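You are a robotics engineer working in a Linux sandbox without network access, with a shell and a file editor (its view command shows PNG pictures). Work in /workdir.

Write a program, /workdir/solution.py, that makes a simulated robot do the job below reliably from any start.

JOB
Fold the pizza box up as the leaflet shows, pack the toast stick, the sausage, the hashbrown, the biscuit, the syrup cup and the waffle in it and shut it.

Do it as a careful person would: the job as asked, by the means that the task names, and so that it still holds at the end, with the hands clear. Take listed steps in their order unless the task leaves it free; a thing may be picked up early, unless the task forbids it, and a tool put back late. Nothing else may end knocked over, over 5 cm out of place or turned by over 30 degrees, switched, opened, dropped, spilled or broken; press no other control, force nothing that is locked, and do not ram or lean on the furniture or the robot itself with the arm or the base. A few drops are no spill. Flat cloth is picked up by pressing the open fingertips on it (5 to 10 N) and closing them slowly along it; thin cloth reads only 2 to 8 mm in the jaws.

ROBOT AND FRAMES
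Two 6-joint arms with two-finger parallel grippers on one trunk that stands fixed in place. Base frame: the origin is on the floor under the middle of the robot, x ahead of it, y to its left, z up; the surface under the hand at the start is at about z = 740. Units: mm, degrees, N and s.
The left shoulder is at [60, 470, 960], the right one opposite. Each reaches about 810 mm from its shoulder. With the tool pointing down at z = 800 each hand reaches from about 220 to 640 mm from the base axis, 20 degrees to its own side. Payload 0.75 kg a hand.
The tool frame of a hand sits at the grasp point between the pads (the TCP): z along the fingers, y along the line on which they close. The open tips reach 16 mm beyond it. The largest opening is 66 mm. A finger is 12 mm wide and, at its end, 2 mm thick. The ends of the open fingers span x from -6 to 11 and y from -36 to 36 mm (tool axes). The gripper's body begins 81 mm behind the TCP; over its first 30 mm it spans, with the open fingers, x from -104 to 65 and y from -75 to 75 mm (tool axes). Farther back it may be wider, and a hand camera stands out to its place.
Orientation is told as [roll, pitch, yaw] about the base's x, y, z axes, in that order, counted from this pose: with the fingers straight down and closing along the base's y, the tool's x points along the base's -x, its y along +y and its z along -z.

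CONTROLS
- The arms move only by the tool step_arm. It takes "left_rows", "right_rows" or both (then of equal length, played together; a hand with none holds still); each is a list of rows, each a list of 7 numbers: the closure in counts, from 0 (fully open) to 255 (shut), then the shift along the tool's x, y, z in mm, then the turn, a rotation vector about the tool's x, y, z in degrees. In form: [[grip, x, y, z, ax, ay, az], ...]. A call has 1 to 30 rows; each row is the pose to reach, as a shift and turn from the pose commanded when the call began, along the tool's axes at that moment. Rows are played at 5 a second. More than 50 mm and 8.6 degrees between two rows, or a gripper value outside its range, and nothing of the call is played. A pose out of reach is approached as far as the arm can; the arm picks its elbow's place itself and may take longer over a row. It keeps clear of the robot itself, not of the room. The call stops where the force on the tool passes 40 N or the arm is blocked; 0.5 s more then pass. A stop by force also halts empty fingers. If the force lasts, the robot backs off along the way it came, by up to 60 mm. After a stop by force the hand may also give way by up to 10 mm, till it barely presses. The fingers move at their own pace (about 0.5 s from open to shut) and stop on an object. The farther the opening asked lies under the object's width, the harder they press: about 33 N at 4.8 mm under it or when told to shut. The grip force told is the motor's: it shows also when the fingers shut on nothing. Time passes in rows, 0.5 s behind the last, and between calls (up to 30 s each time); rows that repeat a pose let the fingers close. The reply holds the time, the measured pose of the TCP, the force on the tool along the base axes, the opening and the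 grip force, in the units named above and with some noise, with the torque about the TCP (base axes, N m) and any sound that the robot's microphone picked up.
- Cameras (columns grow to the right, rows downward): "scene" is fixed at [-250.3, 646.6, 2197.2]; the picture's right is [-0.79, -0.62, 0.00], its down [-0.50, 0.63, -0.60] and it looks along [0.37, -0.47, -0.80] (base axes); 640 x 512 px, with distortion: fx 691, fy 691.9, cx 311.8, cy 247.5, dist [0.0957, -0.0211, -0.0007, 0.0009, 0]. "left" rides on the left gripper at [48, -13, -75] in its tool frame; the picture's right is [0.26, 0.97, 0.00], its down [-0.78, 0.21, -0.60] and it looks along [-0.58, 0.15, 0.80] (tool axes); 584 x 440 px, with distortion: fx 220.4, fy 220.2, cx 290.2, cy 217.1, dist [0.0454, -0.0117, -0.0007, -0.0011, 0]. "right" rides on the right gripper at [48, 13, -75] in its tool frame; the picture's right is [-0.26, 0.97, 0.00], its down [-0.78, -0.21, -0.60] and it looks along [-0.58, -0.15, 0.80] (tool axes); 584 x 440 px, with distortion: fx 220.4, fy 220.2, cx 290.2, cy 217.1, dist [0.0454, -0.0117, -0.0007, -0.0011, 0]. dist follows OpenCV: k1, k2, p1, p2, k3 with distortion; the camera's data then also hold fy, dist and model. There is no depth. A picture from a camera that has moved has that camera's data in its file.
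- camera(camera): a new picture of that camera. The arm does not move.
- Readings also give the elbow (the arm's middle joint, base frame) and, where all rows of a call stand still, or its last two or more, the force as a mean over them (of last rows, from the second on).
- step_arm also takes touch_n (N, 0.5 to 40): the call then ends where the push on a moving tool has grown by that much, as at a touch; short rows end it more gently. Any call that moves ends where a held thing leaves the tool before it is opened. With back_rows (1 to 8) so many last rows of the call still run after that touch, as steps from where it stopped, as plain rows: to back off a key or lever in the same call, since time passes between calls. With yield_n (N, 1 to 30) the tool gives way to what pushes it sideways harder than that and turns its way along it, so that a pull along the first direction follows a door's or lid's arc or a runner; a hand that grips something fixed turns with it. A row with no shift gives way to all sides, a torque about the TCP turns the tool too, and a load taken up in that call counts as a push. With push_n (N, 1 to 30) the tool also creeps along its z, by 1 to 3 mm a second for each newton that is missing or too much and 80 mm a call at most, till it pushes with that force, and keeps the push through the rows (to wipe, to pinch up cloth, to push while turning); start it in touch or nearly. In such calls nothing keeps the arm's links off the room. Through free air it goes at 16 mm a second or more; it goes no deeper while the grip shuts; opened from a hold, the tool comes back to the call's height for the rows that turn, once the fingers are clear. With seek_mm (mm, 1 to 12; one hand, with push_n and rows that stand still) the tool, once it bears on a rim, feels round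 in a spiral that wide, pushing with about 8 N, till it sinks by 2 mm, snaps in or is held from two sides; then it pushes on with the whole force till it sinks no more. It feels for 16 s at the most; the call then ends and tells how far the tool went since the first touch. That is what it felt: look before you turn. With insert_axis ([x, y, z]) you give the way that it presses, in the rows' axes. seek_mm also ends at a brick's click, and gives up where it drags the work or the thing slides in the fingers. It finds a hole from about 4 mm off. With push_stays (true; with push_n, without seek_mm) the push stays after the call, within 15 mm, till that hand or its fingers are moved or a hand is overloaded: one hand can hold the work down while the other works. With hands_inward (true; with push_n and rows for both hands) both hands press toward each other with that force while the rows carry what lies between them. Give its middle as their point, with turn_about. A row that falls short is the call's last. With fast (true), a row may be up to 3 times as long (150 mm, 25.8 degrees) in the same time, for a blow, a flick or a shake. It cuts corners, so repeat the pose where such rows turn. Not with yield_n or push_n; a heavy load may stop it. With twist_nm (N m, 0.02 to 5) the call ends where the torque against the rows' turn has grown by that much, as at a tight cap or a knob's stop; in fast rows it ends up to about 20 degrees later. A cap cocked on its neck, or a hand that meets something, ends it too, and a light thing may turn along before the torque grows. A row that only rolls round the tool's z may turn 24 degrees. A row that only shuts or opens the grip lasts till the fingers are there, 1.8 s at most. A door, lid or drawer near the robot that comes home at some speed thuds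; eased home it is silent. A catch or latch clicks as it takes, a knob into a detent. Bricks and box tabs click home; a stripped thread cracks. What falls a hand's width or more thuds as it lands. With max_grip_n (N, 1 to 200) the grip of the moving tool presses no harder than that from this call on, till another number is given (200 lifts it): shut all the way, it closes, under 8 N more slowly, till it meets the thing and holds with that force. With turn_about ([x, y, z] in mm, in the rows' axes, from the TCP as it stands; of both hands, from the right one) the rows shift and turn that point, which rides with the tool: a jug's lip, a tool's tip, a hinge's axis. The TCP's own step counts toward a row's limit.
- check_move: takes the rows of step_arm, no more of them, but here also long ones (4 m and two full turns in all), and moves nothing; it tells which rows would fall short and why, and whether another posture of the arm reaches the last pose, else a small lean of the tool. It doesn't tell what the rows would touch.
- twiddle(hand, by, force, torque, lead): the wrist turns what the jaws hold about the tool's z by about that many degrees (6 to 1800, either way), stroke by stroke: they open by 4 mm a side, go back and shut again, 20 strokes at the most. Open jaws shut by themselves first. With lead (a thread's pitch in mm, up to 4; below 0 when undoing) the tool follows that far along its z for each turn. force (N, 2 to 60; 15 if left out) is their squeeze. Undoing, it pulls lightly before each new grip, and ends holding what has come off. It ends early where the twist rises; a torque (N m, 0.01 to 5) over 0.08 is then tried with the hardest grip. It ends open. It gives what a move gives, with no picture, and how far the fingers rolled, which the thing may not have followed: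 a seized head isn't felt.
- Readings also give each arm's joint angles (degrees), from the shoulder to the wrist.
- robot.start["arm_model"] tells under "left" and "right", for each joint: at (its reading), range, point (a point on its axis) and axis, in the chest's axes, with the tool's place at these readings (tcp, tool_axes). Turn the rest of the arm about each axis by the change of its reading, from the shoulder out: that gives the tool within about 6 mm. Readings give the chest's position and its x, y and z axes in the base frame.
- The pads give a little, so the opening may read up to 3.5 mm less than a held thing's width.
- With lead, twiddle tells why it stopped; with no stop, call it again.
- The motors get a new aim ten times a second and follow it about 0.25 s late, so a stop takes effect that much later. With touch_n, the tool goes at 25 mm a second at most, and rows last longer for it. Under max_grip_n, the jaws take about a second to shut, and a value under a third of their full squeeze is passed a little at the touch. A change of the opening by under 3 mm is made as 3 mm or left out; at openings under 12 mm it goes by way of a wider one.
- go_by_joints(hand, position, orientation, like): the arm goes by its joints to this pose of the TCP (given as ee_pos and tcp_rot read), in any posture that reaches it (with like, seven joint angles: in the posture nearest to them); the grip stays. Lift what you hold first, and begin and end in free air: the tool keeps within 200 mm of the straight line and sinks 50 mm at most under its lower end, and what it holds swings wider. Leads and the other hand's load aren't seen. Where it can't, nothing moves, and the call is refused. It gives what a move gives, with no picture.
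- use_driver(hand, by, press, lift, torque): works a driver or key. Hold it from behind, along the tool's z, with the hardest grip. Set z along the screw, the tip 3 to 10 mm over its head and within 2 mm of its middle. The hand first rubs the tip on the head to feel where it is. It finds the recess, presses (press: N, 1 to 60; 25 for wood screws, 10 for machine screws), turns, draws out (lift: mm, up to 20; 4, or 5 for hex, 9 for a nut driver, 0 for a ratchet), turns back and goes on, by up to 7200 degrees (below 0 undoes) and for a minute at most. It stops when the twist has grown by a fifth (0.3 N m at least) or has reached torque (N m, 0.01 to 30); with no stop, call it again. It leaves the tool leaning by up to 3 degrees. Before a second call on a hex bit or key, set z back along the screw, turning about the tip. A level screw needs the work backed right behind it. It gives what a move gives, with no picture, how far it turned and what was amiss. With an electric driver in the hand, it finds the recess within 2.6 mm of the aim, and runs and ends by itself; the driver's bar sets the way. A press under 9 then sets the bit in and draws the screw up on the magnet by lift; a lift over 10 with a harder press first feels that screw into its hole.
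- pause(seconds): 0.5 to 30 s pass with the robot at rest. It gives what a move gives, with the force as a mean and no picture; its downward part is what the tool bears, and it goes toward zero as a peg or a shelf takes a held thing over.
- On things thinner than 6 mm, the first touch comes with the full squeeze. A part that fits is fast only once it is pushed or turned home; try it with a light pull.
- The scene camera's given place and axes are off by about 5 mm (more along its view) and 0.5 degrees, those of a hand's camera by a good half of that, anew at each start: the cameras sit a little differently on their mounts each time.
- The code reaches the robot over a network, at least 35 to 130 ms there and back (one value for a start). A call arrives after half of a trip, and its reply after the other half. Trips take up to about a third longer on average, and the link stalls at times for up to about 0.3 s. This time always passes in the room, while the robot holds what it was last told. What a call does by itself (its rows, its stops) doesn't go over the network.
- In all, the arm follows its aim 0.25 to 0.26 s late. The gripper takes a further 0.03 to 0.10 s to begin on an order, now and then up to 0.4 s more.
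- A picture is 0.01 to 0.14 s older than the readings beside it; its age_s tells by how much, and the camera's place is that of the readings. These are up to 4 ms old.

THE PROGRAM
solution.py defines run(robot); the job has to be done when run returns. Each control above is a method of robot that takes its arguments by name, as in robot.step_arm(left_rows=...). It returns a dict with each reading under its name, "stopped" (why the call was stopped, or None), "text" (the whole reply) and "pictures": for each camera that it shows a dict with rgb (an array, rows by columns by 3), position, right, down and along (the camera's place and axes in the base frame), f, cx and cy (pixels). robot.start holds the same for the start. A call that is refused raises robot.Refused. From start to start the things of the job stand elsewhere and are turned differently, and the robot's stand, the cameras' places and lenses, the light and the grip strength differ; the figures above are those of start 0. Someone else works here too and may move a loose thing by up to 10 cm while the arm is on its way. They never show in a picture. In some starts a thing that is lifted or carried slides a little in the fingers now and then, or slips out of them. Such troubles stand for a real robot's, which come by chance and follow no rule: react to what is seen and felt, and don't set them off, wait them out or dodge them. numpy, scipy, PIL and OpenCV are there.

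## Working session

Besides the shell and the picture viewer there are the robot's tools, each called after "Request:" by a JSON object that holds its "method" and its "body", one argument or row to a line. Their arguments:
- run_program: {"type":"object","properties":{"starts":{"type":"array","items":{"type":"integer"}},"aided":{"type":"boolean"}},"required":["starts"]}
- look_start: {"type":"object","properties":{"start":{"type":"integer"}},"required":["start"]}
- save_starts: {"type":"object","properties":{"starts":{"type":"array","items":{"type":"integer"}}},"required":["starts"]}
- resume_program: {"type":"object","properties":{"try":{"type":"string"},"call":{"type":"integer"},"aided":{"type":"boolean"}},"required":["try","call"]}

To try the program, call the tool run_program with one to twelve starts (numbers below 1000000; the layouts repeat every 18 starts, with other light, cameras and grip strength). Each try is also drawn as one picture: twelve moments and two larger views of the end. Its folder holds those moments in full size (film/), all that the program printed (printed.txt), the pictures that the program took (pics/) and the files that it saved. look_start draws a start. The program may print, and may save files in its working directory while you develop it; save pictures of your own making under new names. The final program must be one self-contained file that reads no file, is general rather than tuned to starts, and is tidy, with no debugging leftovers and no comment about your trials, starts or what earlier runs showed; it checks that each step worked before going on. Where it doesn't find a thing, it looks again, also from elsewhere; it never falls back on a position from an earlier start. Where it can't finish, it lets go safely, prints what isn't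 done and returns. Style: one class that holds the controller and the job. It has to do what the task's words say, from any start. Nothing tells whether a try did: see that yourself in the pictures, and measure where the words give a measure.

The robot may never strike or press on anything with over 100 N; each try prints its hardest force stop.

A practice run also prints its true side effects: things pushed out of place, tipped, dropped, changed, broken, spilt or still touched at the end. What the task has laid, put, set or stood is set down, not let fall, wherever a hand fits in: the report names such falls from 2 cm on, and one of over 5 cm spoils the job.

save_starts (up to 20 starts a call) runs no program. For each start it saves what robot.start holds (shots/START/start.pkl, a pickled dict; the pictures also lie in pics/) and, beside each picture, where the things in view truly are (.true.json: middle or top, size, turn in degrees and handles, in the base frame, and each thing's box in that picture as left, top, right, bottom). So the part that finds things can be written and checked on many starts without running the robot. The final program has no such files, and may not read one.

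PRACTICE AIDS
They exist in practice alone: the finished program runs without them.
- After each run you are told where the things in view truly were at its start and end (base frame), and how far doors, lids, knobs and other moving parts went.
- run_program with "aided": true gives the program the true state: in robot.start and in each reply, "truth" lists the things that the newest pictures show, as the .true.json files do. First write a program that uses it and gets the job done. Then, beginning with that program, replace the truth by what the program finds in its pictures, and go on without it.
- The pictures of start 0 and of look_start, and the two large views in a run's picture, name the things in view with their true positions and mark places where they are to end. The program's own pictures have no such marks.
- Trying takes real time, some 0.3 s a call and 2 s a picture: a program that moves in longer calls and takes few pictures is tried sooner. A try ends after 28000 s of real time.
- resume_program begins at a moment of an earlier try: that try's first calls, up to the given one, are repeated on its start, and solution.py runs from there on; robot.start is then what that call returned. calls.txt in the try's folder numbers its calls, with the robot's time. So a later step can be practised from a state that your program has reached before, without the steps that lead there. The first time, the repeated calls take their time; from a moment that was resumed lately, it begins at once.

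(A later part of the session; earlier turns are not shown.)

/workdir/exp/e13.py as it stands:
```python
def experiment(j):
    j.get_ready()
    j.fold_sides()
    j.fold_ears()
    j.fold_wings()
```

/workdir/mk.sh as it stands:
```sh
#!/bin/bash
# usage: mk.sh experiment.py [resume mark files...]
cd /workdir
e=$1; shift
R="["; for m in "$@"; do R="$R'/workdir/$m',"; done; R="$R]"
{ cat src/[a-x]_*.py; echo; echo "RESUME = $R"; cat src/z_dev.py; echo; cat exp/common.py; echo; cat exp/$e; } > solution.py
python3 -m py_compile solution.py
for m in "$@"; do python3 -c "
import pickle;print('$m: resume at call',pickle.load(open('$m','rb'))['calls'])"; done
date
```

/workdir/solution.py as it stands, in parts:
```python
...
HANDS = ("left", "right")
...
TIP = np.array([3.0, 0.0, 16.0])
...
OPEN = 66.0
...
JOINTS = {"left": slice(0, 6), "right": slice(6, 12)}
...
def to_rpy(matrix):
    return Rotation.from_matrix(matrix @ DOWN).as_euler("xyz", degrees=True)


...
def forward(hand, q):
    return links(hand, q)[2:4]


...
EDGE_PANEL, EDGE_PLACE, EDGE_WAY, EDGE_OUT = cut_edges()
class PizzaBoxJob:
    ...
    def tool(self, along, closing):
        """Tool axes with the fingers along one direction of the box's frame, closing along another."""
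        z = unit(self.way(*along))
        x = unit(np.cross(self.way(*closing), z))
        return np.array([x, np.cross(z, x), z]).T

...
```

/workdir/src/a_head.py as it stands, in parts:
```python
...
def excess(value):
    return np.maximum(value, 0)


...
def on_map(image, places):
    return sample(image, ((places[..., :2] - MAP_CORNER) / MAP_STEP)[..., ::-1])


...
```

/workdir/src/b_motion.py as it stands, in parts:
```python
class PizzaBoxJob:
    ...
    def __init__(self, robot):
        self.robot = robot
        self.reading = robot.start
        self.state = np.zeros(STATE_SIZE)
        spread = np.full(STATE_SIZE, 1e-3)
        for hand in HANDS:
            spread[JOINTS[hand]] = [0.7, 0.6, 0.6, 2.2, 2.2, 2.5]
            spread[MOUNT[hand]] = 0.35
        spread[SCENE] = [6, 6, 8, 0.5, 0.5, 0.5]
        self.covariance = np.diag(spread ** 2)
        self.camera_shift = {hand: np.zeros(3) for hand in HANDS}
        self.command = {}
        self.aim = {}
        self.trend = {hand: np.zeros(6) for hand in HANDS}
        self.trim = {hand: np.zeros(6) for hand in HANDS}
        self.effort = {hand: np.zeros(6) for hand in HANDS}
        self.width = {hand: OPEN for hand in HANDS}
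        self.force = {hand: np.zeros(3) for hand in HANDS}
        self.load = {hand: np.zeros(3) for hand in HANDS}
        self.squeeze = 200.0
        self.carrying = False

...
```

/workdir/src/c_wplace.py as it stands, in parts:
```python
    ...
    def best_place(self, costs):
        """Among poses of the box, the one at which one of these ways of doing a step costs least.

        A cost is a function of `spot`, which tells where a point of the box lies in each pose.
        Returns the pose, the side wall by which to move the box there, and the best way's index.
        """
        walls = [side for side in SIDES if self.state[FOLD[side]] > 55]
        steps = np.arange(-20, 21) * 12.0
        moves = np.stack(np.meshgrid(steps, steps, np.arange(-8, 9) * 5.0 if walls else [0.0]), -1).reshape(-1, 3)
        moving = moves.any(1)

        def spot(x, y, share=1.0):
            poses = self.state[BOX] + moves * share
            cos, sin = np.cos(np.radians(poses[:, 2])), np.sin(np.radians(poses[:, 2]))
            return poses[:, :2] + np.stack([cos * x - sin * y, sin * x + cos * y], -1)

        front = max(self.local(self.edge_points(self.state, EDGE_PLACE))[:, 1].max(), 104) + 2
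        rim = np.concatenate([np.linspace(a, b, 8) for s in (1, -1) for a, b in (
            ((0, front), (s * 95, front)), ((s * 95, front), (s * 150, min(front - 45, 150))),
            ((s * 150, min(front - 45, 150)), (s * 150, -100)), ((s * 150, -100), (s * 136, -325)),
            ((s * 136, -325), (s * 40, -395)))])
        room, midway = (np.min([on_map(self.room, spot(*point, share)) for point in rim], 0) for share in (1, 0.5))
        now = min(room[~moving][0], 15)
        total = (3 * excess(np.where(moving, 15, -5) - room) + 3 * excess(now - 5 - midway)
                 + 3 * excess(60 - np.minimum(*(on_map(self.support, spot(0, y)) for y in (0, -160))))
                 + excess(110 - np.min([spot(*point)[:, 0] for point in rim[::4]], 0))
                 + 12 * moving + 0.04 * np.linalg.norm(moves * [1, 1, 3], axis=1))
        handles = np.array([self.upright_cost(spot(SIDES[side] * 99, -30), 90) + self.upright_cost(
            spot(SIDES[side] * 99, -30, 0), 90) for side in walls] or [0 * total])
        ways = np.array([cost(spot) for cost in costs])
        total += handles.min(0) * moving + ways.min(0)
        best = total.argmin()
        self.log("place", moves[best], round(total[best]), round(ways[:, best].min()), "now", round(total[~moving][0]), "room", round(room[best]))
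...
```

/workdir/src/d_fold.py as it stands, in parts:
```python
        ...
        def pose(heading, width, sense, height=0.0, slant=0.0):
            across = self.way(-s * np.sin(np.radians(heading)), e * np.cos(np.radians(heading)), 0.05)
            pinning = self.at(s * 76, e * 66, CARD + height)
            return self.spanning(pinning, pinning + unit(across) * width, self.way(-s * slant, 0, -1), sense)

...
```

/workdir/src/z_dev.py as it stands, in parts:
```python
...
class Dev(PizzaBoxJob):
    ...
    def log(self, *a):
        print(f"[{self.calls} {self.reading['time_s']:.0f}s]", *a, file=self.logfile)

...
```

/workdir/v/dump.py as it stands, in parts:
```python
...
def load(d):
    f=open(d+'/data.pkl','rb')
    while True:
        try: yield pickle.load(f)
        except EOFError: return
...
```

```bash
cd /workdir && sed -i 's/^        self.carrying = False$/        self.carrying = False\n        self.room = self.support = None\n        self.unsure = set()/' src/b_motion.py && cat > v/mock.py <<'E'
"""Dry run of solution.py: ideal arms, no pictures. usage: mock.py mark.pkl [seed]"""
import sys,os,types,pickle,random
os.makedirs('/tmp/mock',exist_ok=True)
mark=os.path.abspath(sys.argv[1]); os.chdir('/tmp/mock')
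random.seed(int(sys.argv[2]) if len(sys.argv)>2 else 0)
exec(open('/workdir/solution.py').read())
class Mock(Dev):
    def call(self, control, **a):
        r=dict(self.reading,stopped=None,text=''); self.calls+=1
        for h in HANDS:
            if control=='step_arm' and h+'_rows' in a:
                rows=a[h+'_rows']; assert 1<=len(rows)<=30
                r['time_s']+=0.2*len(rows)+0.5
                q=self.aim[h]-self.state[JOINTS[h]]; tip,tool=forward(h,q)
                r[h+'_ee_pos']=list(tip-tool@TIP); r[h+'_tcp_rot']=list(to_rpy(tool)); r[h+'_joint angles']=list(np.insert(q,2,0))
                r[h+'_contact_force']=list(-self.force[h])
                w=OPEN*(1-rows[-1][0]/255)
                r[h+'_width']=min(OPEN,max(w+(9 if 28<w<58 and random.random()<0.9 else 0),2.5))
        if control=='pause': r['time_s']+=a['seconds']
        self.reading=r; return r
    def look(self,camera='right'): return np.ones(len(EDGE_PANEL),bool)
    def peek(self,*a): pass
    def tell(self,*a): pass
    def snap(self,*a): pass
    def get_ready(self): pass
    def survey_left(self): pass
m=pickle.load(open(mark,'rb'))
j=Mock(types.SimpleNamespace(start=m['reading']),[mark])
try: experiment(j)
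except Exception: print(traceback.format_exc()[-900:])
print('calls',j.calls,'time',round(j.reading['time_s']))
E
./mk.sh e13.py; for k in 2 8 12 7; do python3 v/mock.py runs/043_start$k/mark_cal.pkl; grep -E "RETRY|place|crease" /tmp/mock/log.txt | cut -c1-120 | sed -E 's/ +/ /g'; done
```

```text
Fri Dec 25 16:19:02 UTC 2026
calls 203 time 511
[15 27s] place [0. 0. 0.] 24 24 now 24 room 20
[15 27s] crease near 65 1 -10
[38 87s] place [ 24. -24. -40.] 33 16 now 39 room 24
[43 101s] place [0. 0. 0.] 16 16 now 16 room 24
[43 101s] crease far 0 -1 0
[50 115s] RETRY fold_easiest the panel's edge slips off the fingertip
[53 122s] place [0. 0. 0.] 20 20 now 20 room 24
[53 122s] crease far -60 -1 0
[76 184s] place [0. 0. 0.] 0 0 now 0 room 24
[86 207s] place [0. 0. 0.] 0 0 now 0 room 24
[95 225s] place [0. 0. 0.] 0 0 now 0 room 24
[105 249s] place [0. 0. 0.] 0 0 now 0 room 24
[114 266s] place [12. 12. 0.] 55 42 now 71 room 16
[119 280s] place [0. 0. 0.] 42 42 now 42 room 16
[119 280s] crease far wing -225 -1 0
[142 341s] place [ 24. -228. 40.] 71 49 now 360 room 22
[147 357s] place [-180. 0. 40.] 37 15 now 49 room 19
[152 372s] place [0. 0. 0.] 17 15 now 17 room 19
[152 372s] crease near wing -305 -1 0
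[175 434s] place [156. 228. -40.] 29 5 now 241 room 16
[180 450s] place [0. 0. 0.] 5 5 now 5 room 16
[180 450s] crease flap 0 -1 0
calls 194 time 479
[15 26s] place [0. 0. 0.] 49 49 now 49 room 19
[15 26s] crease far 65 -1 -10
[38 87s] place [ 60. 12. -40.] 39 21 now 347 room 15
[43 101s] place [0. 0. 0.] 21 21 now 21 room 15
[43 101s] crease near 65 1 0
[50 115s] RETRY fold_easiest the panel's edge slips off the fingertip
[53 122s] place [0. 0. 0.] 29 29 now 29 room 15
[53 122s] crease near 65 1 0
[76 183s] place [0. 0. 0.] 0 0 now 0 room 14
[86 208s] place [0. 0. 0.] 0 0 now 0 room 14
[96 231s] place [0. 0. 0.] 0 0 now 0 room 14
[105 249s] place [ 24. -12. 20.] 15 0 now 75 room 26
[110 263s] place [0. 0. 0.] 0 0 now 0 room 26
[120 285s] place [-108. -120. 30.] 38 19 now 46 room 28
[125 298s] place [0. 0. 0.] 19 19 now 19 room 28
[125 298s] crease near wing -305 -1 0
[148 357s] place [0. 0. 0.] 32 32 now 32 room 23
[148 357s] crease far wing -265 1 0
[171 419s] place [0. 0. 0.] 39 39 now 39 room 28
[171 419s] crease flap 0 -1 0
calls 214 time 539
[15 28s] place [-192. 48. 0.] 54 34 now 121 room 45
[24 47s] place [0. 0. 0.] 34 34 now 34 room 45
[24 47s] crease far 65 -1 0
[47 108s] place [ 96. -36. -40.] 25 7 now 519 room 29
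[52 123s] place [0. 0. 0.] 7 7 now 7 room 29
[52 123s] crease near 65 1 -10
[59 137s] RETRY fold_easiest the panel's edge slips off the fingertip
[62 144s] place [0. 0. 0.] 9 9 now 9 room 29
[62 144s] crease near 0 1 0
[85 205s] place [0. 0. 0.] 0 0 now 0 room 30
[95 230s] place [0. 0. 0.] 0 0 now 0 room 30
[105 253s] place [0. 0. 0.] 0 0 now 0 room 30
[114 271s] place [0. 0. 0.] 6 6 now 6 room 30
[124 293s] place [ 72. 72. -30.] 18 0 now 56 room 19
[129 309s] place [0. 0. 0.] 0 0 now 0 room 19
[129 309s] crease far wing -225 -1 0
[152 370s] place [ 12. -36. -35.] 59 43 now 332 room 16
[157 384s] place [0. 0. 0.] 43 43 now 43 room 16
[157 384s] crease near wing -225 1 10
[180 446s] place [ 36. -168. -40.] 185 22 now 839 room -32
[185 460s] place [ -36. -240. -10.] 22 0 now 103 room 24
[190 475s] place [0. 0. 0.] 0 0 now 0 room 24
[190 475s] crease flap 0 1 0
calls 204 time 513
[15 26s] place [0. 0. 0.] 51 51 now 51 room 69
[15 26s] crease far 0 -1 -10
[38 86s] place [ 12. 84. -40.] 23 5 now 116 room 18
[43 101s] place [0. 0. 0.] 5 5 now 5 room 18
[43 101s] crease near 65 1 -10
[50 115s] RETRY fold_easiest the panel's edge slips off the fingertip
[53 122s] place [0. 0. 0.] 7 7 now 7 room 18
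[53 122s] crease near 0 1 0
[76 183s] place [0. 0. 0.] 0 0 now 0 room 19
[86 208s] place [0. 0. 0.] 0 0 now 0 room 19
[96 231s] place [0. 0. 0.] 0 0 now 0 room 19
[105 249s] place [48. 0. 0.] 14 0 now 85 room 29
[110 262s] place [0. 0. 0.] 0 0 now 0 room 29
[120 285s] place [0. 0. 0.] 50 50 now 50 room 29
[120 285s] crease far wing -225 -1 0
[143 347s] place [ -72. -228. 40.] 57 35 now 234 room 25
[148 361s] place [-48. -60. 25.] 28 12 now 35 room 17
[153 375s] place [0. 0. 0.] 12 12 now 12 room 17
[153 375s] crease near wing -305 -1 10
[176 436s] place [144. 240. -40.] 34 10 now 141 room 39
[181 453s] place [0. 0. 0.] 10 10 now 10 room 39
[181 453s] crease flap 0 -1 0
```

```bash
cd /workdir && python3 - <<'E'
p='src/c_wplace.py'; s=open(p).read()
s=s.replace("np.arange(-8, 9) * 5.0 if walls","np.arange(-10, 11) * 6.0 if walls")
s=s.replace('''        room, midway = (np.min([on_map(self.room, spot(*point, share)) for point in rim], 0) for share in (1, 0.5))
        now = min(room[~moving][0], 15)
        total = (3 * excess(np.where(moving, 15, -5) - room) + 3 * excess(now - 5 - midway)
''','''        room, *midway = (np.min([on_map(self.room, spot(*point, share)) for point in rim], 0)
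                         for share in (1, 0.35, 0.7))
        tightest = np.min([room, *midway], 0)
        total = (3 * moving * excess(18 - room) + 30 * excess(min(room[~moving][0] - 3, 8) - tightest)
''')
open(p,'w').write(s)
E
./mk.sh e13.py; time python3 v/mock.py runs/043_start12/mark_cal.pkl; grep -E "RETRY|place|crease" /tmp/mock/log.txt | cut -c1-120 | sed -E 's/ +/ /g' | tail -9
```

```text
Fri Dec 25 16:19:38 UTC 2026
calls 207 time 513
[122 284s] place [ 24. 60. -18.] 16 0 now 46 room 30
[127 298s] place [0. 0. 0.] 0 0 now 0 room 30
[127 298s] crease far wing -225 -1 0
[150 359s] place [ 12. -24. -36.] 60 44 now 392 room 25
[155 374s] place [0. 0. 0.] 44 44 now 44 room 25
[155 374s] crease near wing -225 1 10
[178 435s] place [ 0. -144. -48.] 40 20 now 875 room 26
[183 449s] place [0. 0. 0.] 20 20 now 20 room 26
[183 449s] crease flap 0 1 0
real	0m9.453s
user	0m9.448s
sys	0m0.188s
```

Request:
{"method": "run_program", "body": {
  "starts": [2,8,12],
  "aided": true
}}

```text
start 2: the program ran to its end; ended at 341 s after 159 calls; force stops 2, the hardest at 40 N; side effects: none; picture: runs/044_start2/film.png
truly, at the start (base frame, mm): pizza box middle [432.0, -237.0, 741.0], turned 166.0 degrees; toast stick middle [558.0, 60.0, 762.0], turned 71.0 degrees; pizza box inside top [432.0, -238.0, 743.0], turned 166.0 degrees; sausage middle [499.0, 72.0, 762.0], turned 66.0 degrees; hashbrown middle [412.0, 68.0, 760.0], turned 157.0 degrees; biscuit middle [444.0, 152.0, 764.0], turned 69.0 degrees; syrup cup middle [323.0, 102.0, 763.0], turned 69.0 degrees; waffle middle [362.0, 183.0, 760.0], turned 72.0 degrees; pizza box right front ear middle [343.0, -83.0, 741.0], turned to -0.0 degrees (shut 90.0, open 0.0); pizza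 box right side middle [313.0, -207.0, 741.0], turned to 0.0 degrees (shut 90.0, open 0.0); pizza box front wall middle [463.0, -112.0, 741.0], turned to -0.0 degrees (shut 90.0, open 0.0); pizza box wall top middle [470.0, -83.0, 741.0], turned to -0.0 degrees (shut 90.0, open 0.0); pizza box inner wall middle [477.0, -54.0, 741.0], turned to 0.0 degrees (shut 90.0, open 0.0); serving board middle [451.0, 101.0, 746.0], turned 69.0 degrees; pizza box right back ear middle [282.0, -331.0, 741.0], turned to 0.0 degrees (shut 90.0, open 0.0); pizza box left front ear middle [582.0, -142.0, 741.0], turned to -0.0 degrees (shut 90.0, open 0.0)
truly, at the end (base frame, mm): pizza box middle [473.0, -271.0, 741.0], turned 128.0 degrees; toast stick middle [558.0, 60.0, 762.0], turned 71.0 degrees; pizza box inside top [471.0, -272.0, 743.0], turned 128.0 degrees; sausage middle [499.0, 72.0, 762.0], turned 66.0 degrees; hashbrown middle [412.0, 68.0, 760.0], turned 157.0 degrees; biscuit middle [444.0, 152.0, 764.0], turned 69.0 degrees; syrup cup middle [323.0, 102.0, 763.0], turned 69.0 degrees; waffle middle [362.0, 183.0, 760.0], turned 72.0 degrees; pizza box left side middle [548.0, -368.0, 743.0], turned to 3.2 degrees (shut 90.0, open 0.0); pizza box left front ear middle [649.0, -290.0, 743.0], turned to 0.4 degrees (shut 90.0, open 0.0); pizza box left back ear middle [448.0, -446.0, 743.0], turned to 0.3 degrees (shut 90.0, open 0.0); pizza box front wall middle [574.0, -192.0, 742.0], turned to 0.3 degrees (shut 90.0, open 0.0); pizza box back wall middle [371.0, -350.0, 742.0], turned to 0.1 degrees (shut 90.0, open 0.0); pizza box wall top middle [598.0, -174.0, 742.0], turned to -0.1 degrees (shut 90.0, open 0.0); pizza box right side middle [411.0, -191.0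, 768.0], turned to 80.4 degrees (shut 90.0, open 0.0); pizza box inner wall middle [621.0, -156.0, 742.0], turned to -0.0 degrees (shut 90.0, open 0.0)
truly, parts that move: pizza box right front ear turns from 90 (shut) to 0 (open) degrees: -0 at the start, -2.8 to -0 on the way, -0.9 at the end; pizza box right side turns from 90 (shut) to 0 (open) degrees: 0 at the start, 0 to 135.9 on the way, 80.4 at the end; pizza box front wall turns from 90 (shut) to 0 (open) degrees: -0 at the start, -0 to 0.4 on the way, 0.3 at the end; pizza box wall top turns from 90 (shut) to 0 (open) degrees: -0 at the start, -0.1 to -0 on the way, -0.1 at the end; pizza box inner wall turns from 90 (shut) to 0 (open) degrees: 0 at the start, 0 to 0 on the way, -0 at the end; pizza box right back ear turns from 90 (shut) to 0 (open) degrees: 0 at the start, -2.8 to 0 on the way, -1 at the end; pizza box left front ear turns from 90 (shut) to 0 (open) degrees: -0 at the start, -0 to 0.4 on the way, 0.4 at the end; pizza box lid flap turns from 90 (shut) to 0 (open) degrees: 0 at the start, 0 to 0 on the way, 0 at the end
   raise Failed("the panel's edge slips off the fingertip")
<run_path>.Failed: the panel's edge slips off the fingertip

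start 8: the program ran to its end; ended at 265 s after 119 calls; force stops 0; side effects: none; picture: runs/044_start8/film.png
truly, at the start (base frame, mm): pizza box middle [347.0, -325.0, 741.0], turned -166.0 degrees; toast stick middle [320.0, -27.0, 762.0], turned -24.0 degrees; pizza box inside top [347.0, -327.0, 743.0], turned -166.0 degrees; sausage middle [338.0, 32.0, 762.0], turned -29.0 degrees; hashbrown middle [342.0, 119.0, 760.0], turned 62.0 degrees; biscuit middle [423.0, 79.0, 764.0], turned -26.0 degrees; syrup cup middle [384.0, 204.0, 763.0], turned -26.0 degrees; waffle middle [461.0, 157.0, 760.0], turned -23.0 degrees; serving board middle [371.0, 76.0, 746.0], turned -26.0 degrees; pizza box wall top middle [309.0, -172.0, 741.0], turned to -0.0 degrees (shut 90.0, open 0.0); pizza box front wall middle [316.0, -201.0, 741.0], turned to -0.0 degrees (shut 90.0, open 0.0); pizza box inner wall middle [302.0, -143.0, 741.0], turned to 0.0 degrees (shut 90.0, open 0.0); pizza box right front ear middle [197.0, -231.0, 741.0], turned to -0.0 degrees (shut 90.0, open 0.0); pizza box left front ear middle [436.0, -172.0, 741.0], turned to -0.0 degrees (shut 90.0, open 0.0); pizza box right side middle [227.0, -355.0, 741.0], turned to 0.0 degrees (shut 90.0, open 0.0); pizza box left side middle [466.0, -296.0, 741.0], turned to 0.0 degrees (shut 90.0, open 0.0)
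truly, at the end (base frame, mm): pizza box middle [398.0, -332.0, 741.0], turned 157.0 degrees; toast stick middle [321.0, -27.0, 762.0], turned -24.0 degrees; pizza box inside top [397.0, -334.0, 743.0], turned 157.0 degrees; sausage middle [338.0, 32.0, 762.0], turned -29.0 degrees; hashbrown middle [342.0, 119.0, 760.0], turned 62.0 degrees; biscuit middle [423.0, 79.0, 764.0], turned -26.0 degrees; syrup cup middle [384.0, 204.0, 763.0], turned -26.0 degrees; waffle middle [461.0, 157.0, 760.0], turned -23.0 degrees; pizza box left side middle [498.0, -375.0, 765.0], turned to 63.8 degrees (shut 90.0, open 0.0); pizza box left back ear middle [447.0, -492.0, 765.0], turned to 0.0 degrees (shut 90.0, open 0.0); pizza box back wall middle [348.0, -450.0, 741.0], turned to 0.0 degrees (shut 90.0, open 0.0); pizza box left front ear middle [548.0, -258.0, 765.0], turned to 0.0 degrees (shut 90.0, open 0.0); pizza box front wall middle [449.0, -214.0, 742.0], turned to 0.0 degrees (shut 90.0, open 0.0); pizza box left lid wing middle [402.0, -611.0, 742.0], turned to 0.1 degrees (shut 90.0, open 0.0); pizza box right side middle [298.0, -290.0, 765.0], turned to 63.3 degrees (shut 90.0, open 0.0); pizza box right back ear middle [248.0, -407.0, 765.0], turned to 0.2 degrees (shut 90.0, open 0.0)
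truly, parts that move: pizza box wall top turns from 90 (shut) to 0 (open) degrees: -0 at the start, -0 to -0 on the way, 0 at the end; pizza box front wall turns from 90 (shut) to 0 (open) degrees: -0 at the start, -0 to 0.3 on the way, 0 at the end; pizza box inner wall turns from 90 (shut) to 0 (open) degrees: 0 at the start, 0 to 0 on the way, 0 at the end; pizza box right front ear turns from 90 (shut) to 0 (open) degrees: -0 at the start, -0 to 0.2 on the way, 0.2 at the end; pizza box left front ear turns from 90 (shut) to 0 (open) degrees: -0 at the start, -0 to -0 on the way, 0 at the end; pizza box right side turns from 90 (shut) to 0 (open) degrees: 0 at the start, 0 to 124.5 on the way, 63.3 at the end; pizza box left side turns from 90 (shut) to 0 (open) degrees: 0 at the start, 0 to 127.4 on the way, 63.8 at the end; pizza box right lid wing turns from 90 (shut) to 0 (open) degrees: 0 at the start, 0 to 0.1 on the way, 0.1 at the end
ion.py", line 735, in look
    raise Failed("the box isn't where it was")
<run_path>.Failed: the box isn't where it was

start 12: the program ran to its end; ended at 435 s after 196 calls; force stops 0; side effects: none; picture: runs/044_start12/film.png
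truly, at the start (base frame, mm): pizza box middle [543.0, -251.0, 741.0], turned -175.0 degrees; toast stick middle [453.0, 91.0, 762.0], turned -35.0 degrees; pizza box inside top [543.0, -253.0, 743.0], turned -175.0 degrees; sausage middle [481.0, 145.0, 762.0], turned -40.0 degrees; hashbrown middle [501.0, 230.0, 760.0], turned 51.0 degrees; biscuit middle [573.0, 176.0, 764.0], turned -37.0 degrees; syrup cup middle [558.0, 306.0, 763.0], turned -37.0 degrees; waffle middle [625.0, 246.0, 760.0], turned -34.0 degrees; pizza box right front ear middle [410.0, -134.0, 741.0], turned to -0.0 degrees (shut 90.0, open 0.0); serving board middle [522.0, 183.0, 746.0], turned -37.0 degrees; pizza box inner wall middle [528.0, -64.0, 741.0], turned to -0.0 degrees (shut 90.0, open 0.0); pizza box wall top middle [531.0, -94.0, 741.0], turned to -0.0 degrees (shut 90.0, open 0.0); pizza box front wall middle [533.0, -123.0, 741.0], turned to -0.0 degrees (shut 90.0, open 0.0); pizza box right side middle [420.0, -261.0, 741.0], turned to 0.0 degrees (shut 90.0, open 0.0); pizza box left front ear middle [656.0, -114.0, 741.0], turned to -0.0 degrees (shut 90.0, open 0.0); pizza box right back ear middle [431.0, -388.0, 741.0], turned to 0.0 degrees (shut 90.0, open 0.0)
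truly, at the end (base frame, mm): pizza box middle [467.0, -256.0, 741.0], turned 133.0 degrees; toast stick middle [453.0, 91.0, 762.0], turned -35.0 degrees; pizza box inside top [466.0, -257.0, 743.0], turned 133.0 degrees; sausage middle [481.0, 145.0, 762.0], turned -40.0 degrees; hashbrown middle [501.0, 230.0, 760.0], turned 51.0 degrees; biscuit middle [573.0, 176.0, 764.0], turned -37.0 degrees; syrup cup middle [558.0, 306.0, 763.0], turned -37.0 degrees; waffle middle [625.0, 246.0, 760.0], turned -34.0 degrees; pizza box left front ear middle [598.0, -239.0, 775.0], turned to 73.8 degrees (shut 90.0, open 0.0); pizza box front wall middle [561.0, -168.0, 742.0], turned to 0.0 degrees (shut 90.0, open 0.0); pizza box right front ear middle [491.0, -128.0, 775.0], turned to 77.4 degrees (shut 90.0, open 0.0); pizza box left side middle [538.0, -332.0, 767.0], turned to 73.5 degrees (shut 90.0, open 0.0); pizza box wall top middle [583.0, -148.0, 742.0], turned to -0.0 degrees (shut 90.0, open 0.0); pizza box right side middle [396.0, -180.0, 767.0], turned to 72.9 degrees (shut 90.0, open 0.0); pizza box inner wall middle [604.0, -128.0, 742.0], turned to -0.0 degrees (shut 90.0, open 0.0); pizza box back wall middle [374.0, -344.0, 741.0], turned to 0.0 degrees (shut 90.0, open 0.0)
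truly, parts that move: pizza box right front ear turns from 90 (shut) to 0 (open) degrees: -0 at the start, -5.9 to 141 on the way, 77.4 at the end; pizza box inner wall turns from 90 (shut) to 0 (open) degrees: -0 at the start, -0 to -0 on the way, -0 at the end; pizza box wall top turns from 90 (shut) to 0 (open) degrees: -0 at the start, -0 to -0 on the way, -0 at the end; pizza box front wall turns from 90 (shut) to 0 (open) degrees: -0 at the start, -0 to 0.3 on the way, 0 at the end; pizza box right side turns from 90 (shut) to 0 (open) degrees: 0 at the start, 0 to 138.5 on the way, 72.9 at the end; pizza box left front ear turns from 90 (shut) to 0 (open) degrees: -0 at the start, -5.1 to 139 on the way, 73.8 at the end; pizza box right back ear turns from 90 (shut) to 0 (open) degrees: 0 at the start, -6.1 to 0.2 on the way, -0.4 at the end; pizza box lid turns from 90 (shut) to 0 (open) degrees: 0 at the start, -0.1 to 0.1 on the way, 0 at the end
d
    raise Failed(f"the {name} panel isn't seen folded")
<run_path>.Failed: the near front ear panel isn't seen folded
```

```bash
cd /workdir && cat > lg1.sh <<'E'
#!/bin/bash
# one log: $1 run dir, $2 pattern, $3 width, $4 from call, $5 to call
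grep -v -e '^ ' /workdir/runs/$1/log.txt | awk -F'[[ ]' -v a=${4:-0} -v b=${5:-9999} '$2>=a && $2<=b' | grep -E "${2:-.}" | sed -E 's/ +/ /g; s/\[ /[/g; s/ \]/]/g; s/ ?tip \[[^]]*\]//; s/ err \[[^]]*\]//; s/, 74[12],/,/; s/, 0\)/)/; s/the commanded pose.*//; s/^\[([0-9]+) [0-9]+s\]/\1/; s/\x27//g; s/, /,/g; s/ box / /' | cut -c1-${3:-150}
E
chmod +x lg1.sh; ./lg1.sh 044_start2 . 130
```

```text
15 MARK cal call 15
15 place [0. 0. 0.] 24 24 now 24 room 20
15 crease near 65 1 -10
17 look right 85/199 [427.8 -232.9 -13.7] [432. -237. -14.] {}
23 table 0.68 card 2.42 w 65.9 gf 0.0 F [0.2 -0. 11.6] (432,-237,-14) 
24 pinch 61.9 inset 8.1 w 60.7 gf 8.5 F [-2.9 -0.9 14.9] (432,-236,-14) 
25 rolled 22 59.3 inset 7.9 w 51.8 gf 0.1 F [0.6 4.2 13.4] (432,-236,-14) near=4
26 RETRY fold_easiest the panels edge slips off the fingertip
30 look right 149/347 [428.7 -232.9 -13.9] [432. -237. -14.] {near: (0,4)}
30 place [0. 0. 0.] 31 31 now 31 room 20
30 crease near 0 1 0
32 look right 54/164 [428.2 -232.7 -13.9] [432. -237. -14.] {near: (0,4)}
37 table 0.81 card 2.30 w 65.1 gf 0.0 F [-0.3 -0.1 15.6] (432,-237,-14) near=4
38 pinch 61.0 inset 7.2 w 59.6 gf 8.4 F [-1.9 0.3 11.5] (432,-237,-14) near=3
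39 rolled 22 58.3 inset 7.7 w 58.1 gf 7.1 F [-2.2 0.1 17.9] (432,-237,-14) near=30
41 pinch 61.0 inset 6.6 w 58.8 gf 5.2 F [-2.4 -2.4 17.] (431,-237,-14) near=9
42 rolled 46 54.5 inset 7.0 w 52.9 gf 5.1 F [-2.6 -0.2 20.9] (431,-237,-14) near=63
45 pin again 16.0 15.6 w 64.8 gf 0.1 F [-3.6 -4.1 16.4] (431,-237,-14) near=29
46 pinch 60.8 inset 14.6 w 57.7 gf 5.4 F [-2. -2. 16.1] (431,-237,-14) near=29
47 rolled 46 45.1 inset 12.7 w 35.5 gf 2.4 F [-0.8 1.5 8.4] (431,-237,-14) near=99
48 leant w 6.3 gf 2.0 F [-2. -2. 15.9] (431,-237,-14) near=134
49 raised w 47.0 gf 0.1 F [-1.6 -1.1 13.9] (434,-237,-14) near=68
51 pin again 39.1 39.2 w 65.9 gf 0.2 F [-1.4 -1.1 16.7] (434,-237,-14) near=68
52 swept 156 w 17.0 gf 5.7 F [-3.7 -1. 15.8] (433,-237,-14) NFE=-2 near=135 NBE=-2
54 NOTE [stopped in row 10 (right hand): the force on the tool passed its limit at 40 N (the readings are from after the stop); 
55 RETRY fold_easiest the arm stopped short: stopped in row 10 (right hand): the force on the tool passed its limit at 40 N (the r
59 look right 133/343 [431. -232.8 -13.9] [436. -237. -14.] {near: (60,81)}
59 place [36. -24. -36.] 17 0 now 33 room 21
65 look right 115/339 [463.5 -254.4 -49.4] [468. -258. -50.] {near: (60,81)}
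65 place [0. 0. 0.] 0 0 now 0 room 22
65 crease near -60 1 0
67 look right 55/181 [463.6 -254.3 -49.4] [468. -258. -50.] {near: (60,81)}
70 NOTE [stopped in row 3 (right hand): the force on the tool passed its limit at 40 N (the readings are from after the stop); 
71 RETRY fold_easiest the arm stopped short: stopped in row 3 (right hand): the force on the tool passed its limit at 40 N (the re
75 look right 109/342 [463.3 -254.5 -49.4] [468. -258. -50.] {near: (60,81)}
75 place [0. 0. 0.] 8 8 now 8 room 22
75 crease near 0 1 0
77 look right 56/164 [463.8 -254.4 -49.5] [468. -258. -50.] {near: (60,81)}
82 pin again 39.1 38.2 w 63.6 gf 0.0 F [-0.2 0.2 16.1] (468,-258,-50) NFE=-1 near=81 NBE=-1
84 NOTE [stopped in row 2 (right hand): the held thing left the tool; 
86 swept 178 w 10.4 gf 1.9 F [-1. -1.9 11.1] (477,-274,-51) NFE=-1 near=93 NBE=-1
88 back w 65.9 gf 0.0 F [-0.6 0.9 6.2] (478,-275,-52) NFE=-1 near=81 NBE=-1
91 look right 61/169 [472.2 -269. -51.3] [477. -274. -51.] {near: (81,81,18)}
91 MARK near call 91
91 place [0. 0. 0.] 18 18 now 18 room 12
91 crease far 0 -1 0
93 look right 91/179 [473.3 -269.7 -51.2] [477. -274. -51.] {near: (81,81)}
97 table -0.07 card 2.79 w 65.9 gf 0.0 F [-0.8 -2.6 13.9] (477,-274,-51) near=81
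98 pinch 62.8 inset 8.5 w 63.3 gf 7.3 F [2.4 0.5 11.7] (477,-275,-51) near=81
99 rolled 22 62.5 inset 9.2 w 52.5 gf 0.1 F [1.2 -0.2 14.6] (477,-274,-52) near=81
100 RETRY fold_easiest the panels edge slips off the fingertip
104 look right 97/286 [472.5 -271.1 -51.7] [476. -274. -52.] {near: (81,81,19)}
104 place [0. 0. 0.] 23 23 now 23 room 10
104 crease far -60 -1 0
106 look right 37/140 [472.7 -270.9 -51.7] [476. -274. -52.] {near: (81,81)}
110 table -0.19 card 2.99 w 65.5 gf 0.1 F [-0.3 -0.9 13.7] (476,-274,-52) near=81
111 pinch 61.8 inset 6.1 w 59.6 gf 6.8 F [3.7 1.3 11.6] (477,-274,-52) near=81
112 rolled 22 58.0 inset 7.7 w 47.7 gf 0.2 F [-0.7 -2.3 15.9] (476,-274,-52) near=81 NBE=-1
113 RETRY fold_easiest the panels edge slips off the fingertip
117 look right 95/283 [471.3 -269.7 -52.] [475. -273. -52.] {near: (81,81,15)}
117 place [0. 0. 0.] 26 26 now 26 room 11
117 crease far 0 -1 0
119 look right 41/111 [472. -269.2 -51.9] [475. -273. -52.] {near: (81,81)}
125 table 0.17 card 2.39 w 65.9 gf 0.4 F [0. -1.3 13.3] (475,-273,-52) near=81
126 pinch 62.8 inset 9.2 w 62.5 gf 9.3 F [2.1 -1.8 15.] (475,-273,-52) near=81
127 rolled 22 61.3 inset 9.7 w 51.4 gf 0.0 F [0.1 0.7 13.6] (475,-273,-52) near=81
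128 RETRY fold_easiest the panels edge slips off the fingertip
132 look right 98/289 [470.9 -268.6 -52.] [474. -272. -52.] {near: (81,80,17)}
132 place [0. 0. 0.] 31 31 now 31 room 11
132 crease far -60 -1 0
134 look right 39/140 [471.1 -268.7 -51.9] [474. -272. -52.] {near: (81,80)}
138 table -0.19 card 2.56 w 65.9 gf 0.1 F [1.7 2.1 13.2] (474,-272,-52) near=80
139 pinch 62.2 inset 8.7 w 62.2 gf 8.2 F [1.9 -0.7 15.8] (474,-272,-52) near=80
140 rolled 22 61.4 inset 8.7 w 51.4 gf 0.0 F [0.9 -1.1 10.8] (475,-273,-52) near=80 NBE=-1
141 RETRY fold_easiest the panels edge slips off the fingertip
145 look right 49/270 [460.3 -257.5 -48.7] [474. -272. -52.] {near: (81,80)}
147 look right 47/270 [460.4 -257.4 -48.7] [474. -272. -52.] {near: (81,80)}
149 look scene 210/410 [469.5 -267.1 -51.5] [474. -272. -52.] {}
149 place [0. 0. 0.] 34 34 now 34 room 15
149 crease far 0 -1 0
151 look right 40/114 [469.7 -267.1 -51.5] [474. -272. -52.] {near: (81,80)}
154 table -0.27 card 3.12 w 65.9 gf 0.2 F [0. -0.9 13.5] (474,-272,-52) near=80
155 pinch 62.0 inset 5.7 w 60.7 gf 5.6 F [4.7 2.4 11.] (474,-272,-52) near=80
156 rolled 22 59.2 inset 6.5 w 48.5 gf 0.1 F [1.2 0.8 15.1] (474,-272,-52) near=80 far=3
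157 RETRY fold_easiest the panels edge slips off the fingertip
159 Traceback (most recent call last):
159 MARK end call 159
```

```bash
cd /workdir && ./lg1.sh 044_start8 "table|pinch|rolled|swept|RETRY|crease|leant|back|look" 125;  echo; ./lg1.sh 044_start12 "table|rolled 22|swept|RETRY|crease|leant|back|ear|look" 150
```

```text
15 crease far 65 -1 -10
17 look right 74/147 [345.3 -326.3 13.8] [347. -325. 14.] {}
20 table 0.61 card 2.76 w 65.9 gf 0.2 F [1.5 -0.6 14.9] (347,-325,14) 
21 pinch 63.4 inset 10.1 w 61.4 gf 5.4 F [2.1 -0.6 11.2] (347,-325,14) 
22 rolled 22 59.5 inset 12.4 w 50.0 gf 0.1 F [-2.7 -1.8 21.] (345,-326,14) far=5
23 RETRY fold_easiest the panels edge slips off the fingertip
27 look right 145/261 [341.6 -326.3 13.8] [344. -327. 14.] {far: (0,5)}
27 crease far 0 -1 -10
29 look right 28/105 [341.5 -326.5 13.8] [344. -327. 14.] {far: (0,5)}
32 table 0.39 card 2.99 w 65.9 gf 0.0 F [0.5 0.3 13.8] (344,-327,14) far=5
33 pinch 63.5 inset 10.1 w 62.5 gf 8.4 F [3.8 0.9 9.8] (344,-326,14) far=3
34 rolled 22 60.9 inset 11.7 w 60.3 gf 6.0 F [1.9 0.6 20.3] (342,-327,14) far=32
36 pinch 63.5 inset 7.2 w 59.9 gf 4.1 F [3.3 0.2 11.8] (344,-326,14) far=10
37 rolled 46 53.6 inset 8.9 w 49.2 gf 4.6 F [7.2 -0.1 16.2] (336,-329,14) far=57
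41 pinch 62.9 inset 14.0 w 53.6 gf 3.8 F [1.5 -1.5 12.7] (337,-328,14) far=28
42 pinch 52.6 inset 13.7 w 48.8 gf 4.9 F [7.8 -0.7 10.6] (337,-328,14) far=29
43 rolled 46 32.2 inset 19.0 w 40.3 gf 5.2 F [4.6 -0.4 18.7] (331,-330,13) far=85
44 leant w 6.7 gf 0.4 F [-3.7 0.8 12.5] (332,-330,13) far=127
48 swept 156 w 17.0 gf 0.0 F [4.2 0.3 10.5] (324,-334,14) far=114
50 back w 65.5 gf 0.1 F [1.3 0.2 14.2] (322,-334,14) far=64
53 look right 70/189 [320.4 -335.3 14.] [322. -334. 14.] {far: (66,64,17)}
53 RETRY fold_easiest the far panel has sprung back too far
55 look right 170/328 [320.3 -334.1 13.9] [322. -334. 14.] {far: (66,64,19)}
61 look right 161/377 [386.7 -326.5 -21.7] [387. -327. -21.] {far: (66,64,12)}
61 crease near 65 1 0
63 look right 77/201 [386.8 -327. -21.7] [387. -327. -21.] {far: (66,64)}
68 table 1.03 card 2.79 w 65.9 gf 0.0 F [-1.4 -2.1 10.1] (387,-327,-21) 
69 pinch 62.5 inset 5.8 w 58.5 gf 5.9 F [-3.2 -0.1 12.2] (387,-327,-22) 
70 rolled 22 56.4 inset 6.0 w 57.0 gf 5.7 F [-4.3 -2.1 18.3] (388,-327,-22) near=27 far=64
72 pinch 62.5 inset 8.6 w 57.4 gf 6.9 F [0.5 -0.4 11.6] (388,-327,-22) near=8
73 rolled 46 51.4 inset 8.9 w 52.5 gf 3.7 F [-3.2 0. 19.5] (388,-327,-22) near=61 far=64
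80 pinch 61.5 inset 15.5 w 54.0 gf 0.1 F [-0.4 -1.1 14.8] (391,-329,-22) near=28
81 rolled 46 39.8 inset 15.6 w 42.5 gf 5.2 F [-3.6 -3.4 20.2] (391,-329,-22) near=84 far=64
82 leant w 10.4 gf 1.0 F [-1.5 -0.8 7.] (391,-329,-22) near=124 far=64
86 swept 156 w 16.6 gf 0.1 F [-4. -1.7 20.5] (395,-332,-23) near=116 far=64
88 back w 65.9 gf 0.0 F [-0.5 0.1 5.8] (398,-332,-23) near=63
91 look right 44/155 [384.2 -328. -23.6] [398. -332. -23.] {near: (85,63,16),far: (66,64)}
91 crease far 65 -1 0
93 look right 18/151 [384.3 -328.1 -23.5] [398. -332. -23.] {far: (66,64)}
93 RETRY fold_easiest the isnt where it was
97 look right 129/413 [396.1 -331.7 -23.3] [398. -332. -23.] {near: (85,63),far: (66,64,15)}
97 crease far -60 -1 -10
99 look right 26/224 [396.6 -331.9 -23.4] [398. -332. -23.] {near: (85,63),far: (66,64,0)}
99 RETRY fold_easiest the isnt where it was
103 look right 122/410 [396.2 -331.9 -23.3] [398. -332. -23.] {near: (85,63),far: (66,64,17)}
103 crease far 0 -1 0
105 look right 35/195 [396.8 -332.1 -23.4] [398. -332. -23.] {near: (85,63),far: (66,64,0)}
105 RETRY fold_easiest the isnt where it was
109 look right 129/408 [395.9 -332.1 -23.3] [398. -332. -23.] {near: (85,63),far: (66,64,16)}
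109 crease far 65 -1 0
111 look right 35/151 [396.3 -332.6 -23.4] [398. -332. -23.] {far: (66,64)}
111 RETRY fold_easiest the isnt where it was
115 look right 124/411 [395.7 -331.7 -23.3] [398. -332. -23.] {near: (85,63),far: (66,64,16)}
115 crease far -60 -1 -10
117 look right 27/216 [396.3 -331.8 -23.3] [398. -332. -23.] {near: (85,63),far: (66,64,0)}
117 RETRY fold_easiest the isnt where it was
119 Traceback (most recent call last):

25 look right 159/375 [360.7 -201.1 6.] [365. -204. 6.] {}
25 crease far 0 -1 0
27 look right 89/187 [358.7 -202. 6.2] [365. -204. 6.] {}
31 table -0.77 card 2.91 w 65.7 gf 0.0 F [-1.1 -0.9 12.] (365,-204,6) 
33 rolled 22 61.6 inset 10.5 w 60.1 gf 7.4 F [3.3 1.6 16.3] (364,-205,6) far=29
43 leant w 7.1 gf 0.1 F [0.6 0.2 13.7] (354,-208,5) far=131
50 swept 156 w 20.5 gf 6.3 F [3.7 1.2 15.2] (352,-209,5) FFE=-3 FBE=-3 far=137
52 back w 65.7 gf 0.1 F [0.7 1.2 10.3] (352,-209,5) far=82
55 look right 67/188 [346.9 -207.7 4.9] [352. -209. 5.] {far: (83,82,20)}
61 look right 117/384 [468.1 -246.2 -48.6] [472. -247. -48.] {far: (83,82,10)}
61 crease near 0 1 0
63 look right 94/228 [467.1 -246.3 -48.4] [472. -247. -48.] {far: (83,82)}
67 table -0.69 card 2.78 w 66.0 gf 0.1 F [-0.9 -2. 15.8] (472,-247,-48) far=82
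69 rolled 22 57.2 inset 7.2 w 58.0 gf 7.9 F [-2.2 -2.3 16.5] (472,-247,-48) near=28 far=82
71 pinch 63.4 inset 10.3 w 58.9 gf 5.2 F [-0.9 0. 12.1] (472,-247,-48) near=8 far=82
72 rolled 46 52.4 inset 6.3 w 49.3 gf 3.6 F [-4.1 1.1 14.7] (474,-250,-48) near=56 far=82
77 pin again 16.0 16.1 w 64.8 gf 0.3 F [0.3 1.1 16.7] (474,-250,-48) near=27 far=82
78 pinch 61.4 inset 16.0 w 54.6 gf 0.9 F [1. -0.6 15.7] (474,-250,-48) near=27 far=82
79 rolled 46 40.7 inset 16.9 w 43.1 gf 6.1 F [-2.7 1.6 19.3] (474,-250,-48) near=82 far=82
80 leant w 41.2 gf 10.6 F [-4.7 -9.5 27.2] (474,-250,-48) near=81 far=82
81 raised w 47.7 gf 0.0 F [0.6 -0.7 0.5] (474,-250,-48) near=42 far=82
84 pin again 39.1 39.3 w 65.4 gf 0.0 F [0.2 -0.5 12.1] (473,-250,-48) near=42 far=82
85 swept 156 w 16.4 gf 0.5 F [-1. -2. 16.3] (474,-252,-48) near=116 far=82
87 back w 65.4 gf 0.0 F [-2.3 -1.2 10.4] (474,-252,-48) near=65 far=82
90 look right 36/181 [457.5 -246.7 -51.4] [474. -252. -48.] {near: (82,65,7),far: (83,82)}
90 RETRY fold_easiest the isnt where it was
93 look right 86/361 [468.8 -251. -48.] [474. -252. -48.] {near: (0,65),far: (83,82,19)}
95 look right 39/383 [452. -266.4 -48.1] [474. -252. -48.] {near: (0,65),far: (83,82,21)}
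97 look scene 204/348 [470.8 -251.1 -48.2] [474. -252. -48.] {}
97 crease near -60 1 0
99 look right 55/182 [470.8 -251.3 -48.1] [474. -252. -48.] {near: (0,65),far: (83,82,1)}
103 table -0.72 card 3.15 w 65.7 gf 0.0 F [-0.2 -1.1 11.9] (474,-252,-48) near=65 far=82
104 pinch 61.6 inset 8.0 w 52.1 gf 0.1 F [0.4 -0.5 13.4] (474,-252,-48) near=65 far=82
105 pinch 51.1 inset 7.3 w 40.9 gf 0.7 F [-1.3 -0.4 15.3] (474,-252,-48) near=65 far=82
106 pinch 39.9 inset 7.4 w 30.1 gf 0.0 F [-2.1 -0.8 15.6] (474,-251,-48) near=65 far=82
107 pinch 29.1 inset 7.1 w 19.5 gf 0.7 F [-0.2 -0.4 17.7] (474,-251,-48) near=71 far=82
110 pin again 16.0 16.5 w 66.0 gf 0.2 F [-0.3 -1.4 13.3] (474,-252,-48) near=65 far=82
111 pinch 61.7 inset 15.6 w 50.8 gf 0.1 F [-0.1 1. 11.3] (474,-251,-48) near=65 far=82
112 pinch 49.8 inset 15.4 w 40.0 gf 0.6 F [-0.9 0.4 13.6] (473,-251,-48) near=65 far=82
113 pinch 39.0 inset 14.9 w 29.8 gf 1.2 F [-1.6 -0.1 13.9] (473,-251,-48) near=69 far=82
114 leant w 7.8 gf 4.9 F [-2.8 -1.4 13.4] (473,-251,-48) NFE=-1 near=135 NBE=-1 far=82
115 raised w 47.7 gf 0.1 F [-2.4 -1.3 11.5] (474,-252,-48) NFE=-1 near=71 NBE=-1 far=82
120 pin again 39.1 38.6 w 65.7 gf 0.0 F [-0.7 -2.6 15.3] (474,-253,-48) NFE=-1 near=71 NBE=-1 far=82
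121 swept 156 w 16.4 gf 6.3 F [-4.5 -1.2 18.5] (473,-252,-48) NFE=-3 near=137 NBE=-3 far=82
123 back w 65.7 gf 0.0 F [-1.2 -0.6 7.6] (474,-253,-48) near=82 far=82
126 look right 64/190 [466.9 -252.5 -47.9] [474. -253. -48.] {near: (83,82,18),far: (83,82)}
126 MARK near call 126
128 look right 53/211 [466.8 -252.9 -47.8] [474. -253. -48.] {near: (83,82,25),far: (83,82)}
131 beside ear w 66.0 gf 0.0 F [-0.1 -2.5 -0.2] (474,-253,-48) near=82 far=82
132 pinned w 66.0 gf 0.0 F [0.5 -3.8 17.7] (474,-253,-48) near=82 far=82
133 ear half w 34.1 gf 0.0 F [0.3 1.6 7.4] (475,-251,-48) NFE=97 near=80 far=82
134 ear over w 5.6 gf 0.4 F [1.8 1.7 16.3] (474,-252,-48) NFE=141 near=73 far=82
135 ear free w 66.0 gf 0.3 F [-2.7 -9.5 17.] (468,-251,-48) NFE=74 near=73 far=82
138 look right 59/211 [462.5 -249.1 -47.9] [469. -250. -48.] {NFE: (67,74,4),near: (83,73,1),far: (83,81)}
138 RETRY fold_easiest the near front ear panel isnt seen folded
141 look right 98/406 [463.7 -249.3 -47.9] [469. -250. -48.] {NFE: (0,74),near: (83,73,0),far: (83,81,18)}
143 look right 97/406 [463.7 -249.2 -47.9] [469. -250. -48.] {NFE: (0,74),near: (83,73,0),far: (83,81,18)}
145 look scene 210/423 [465.1 -249.2 -47.9] [469. -250. -48.] {}
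147 look right 11/207 [465.2 -249.4 -47.9] [469. -250. -48.] {NFE: (0,74),near: (83,73,0),far: (82,81,0)}
147 RETRY fold_easiest the isnt where it was
149 look right 99/407 [463.7 -249. -47.8] [469. -250. -48.] {NFE: (0,74),near: (83,73,0),far: (82,81,16)}
151 look right 104/407 [463.8 -248.9 -47.8] [469. -250. -48.] {NFE: (0,74),near: (83,73,0),far: (82,81,16)}
153 look right 101/309 [464.4 -250.3 -48.1] [469. -250. -48.] {NFE: (0,74),near: (83,73,1),far: (82,81,31)}
159 beside ear w 66.0 gf 0.0 F [-0.5 -0.4 0.7] (469,-250,-48) NFE=74 near=73 far=81
160 pinned w 66.0 gf 0.1 F [-0.3 -2.7 16.3] (469,-250,-48) NFE=74 near=73 far=81
161 ear half w 34.1 gf 0.0 F [2. 6.8 13.3] (470,-250,-47) NFE=74 near=73 FFE=93 far=78
163 ear over w 5.9 gf 3.7 F [-0.7 -0.2 11.1] (470,-255,-47) NFE=74 near=73 FFE=133 far=74
164 ear free w 66.0 gf 0.2 F [-0.9 -2.5 15.4] (471,-259,-47) NFE=74 near=73 FFE=74 far=74
167 look right 50/207 [467.8 -259.7 -46.9] [471. -259. -47.] {NFE: (0,74),near: (83,73,0),FFE: (71,74,7),far: (82,74,15)}
167 RETRY fold_easiest the isnt where it was
169 look right 79/394 [468.7 -263.5 -48.8] [471. -259. -47.] {NFE: (0,74),near: (83,73,0),far: (82,74,16)}
171 look right 77/393 [468.4 -263. -48.7] [471. -259. -47.] {NFE: (0,74),near: (83,73,0),far: (82,74,15)}
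173 look scene 153/390 [466.2 -257.2 -47.5] [471. -259. -47.] {}
175 look right 11/156 [466.3 -257.2 -47.4] [471. -259. -47.] {near: (83,73),FFE: (0,74,0),far: (82,74,0)}
175 RETRY fold_easiest the isnt where it was
179 look right 80/384 [469.2 -263.3 -48.8] [471. -259. -47.] {NFE: (0,74),near: (83,73,0),far: (82,74,17)}
181 look right 75/383 [469. -263.1 -48.8] [471. -259. -47.] {NFE: (0,74),near: (83,73,0),far: (82,74,15)}
183 look scene 155/390 [466.2 -257.2 -47.5] [471. -259. -47.] {}
185 look right 69/153 [465.8 -258. -47.4] [471. -259. -47.] {NFE: (0,74),near: (83,73,0),FFE: (0,74,0),far: (82,74,1)}
188 beside ear w 66.0 gf 0.1 F [0.3 -1.8 -1.3] (471,-259,-47) NFE=74 near=73 FFE=74 far=74
189 pinned w 66.0 gf 0.1 F [0.4 -4.2 12.4] (471,-259,-47) NFE=73 near=73 FFE=74 far=74
190 ear half w 34.7 gf 0.0 F [0.5 -2.7 16.8] (472,-257,-48) NFE=95 near=74 FFE=74 far=74
191 ear over w 5.0 gf 19.2 F [0.5 -5.9 15.2] (473,-257,-48) NFE=141 near=73 FFE=74 far=74
192 ear free w 66.0 gf 0.1 F [-2.7 -9.5 15.3] (467,-256,-47) NFE=77 near=73 FFE=74 far=74
196 look right 56/180 [460.7 -255.2 -47.] [467. -256. -47.] {NFE: (71,77,3),near: (83,73,1),FFE: (0,74),far: (82,74,0)}
196 RETRY fold_easiest the near front ear panel isnt seen folded
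196 Traceback (most recent call last):
```

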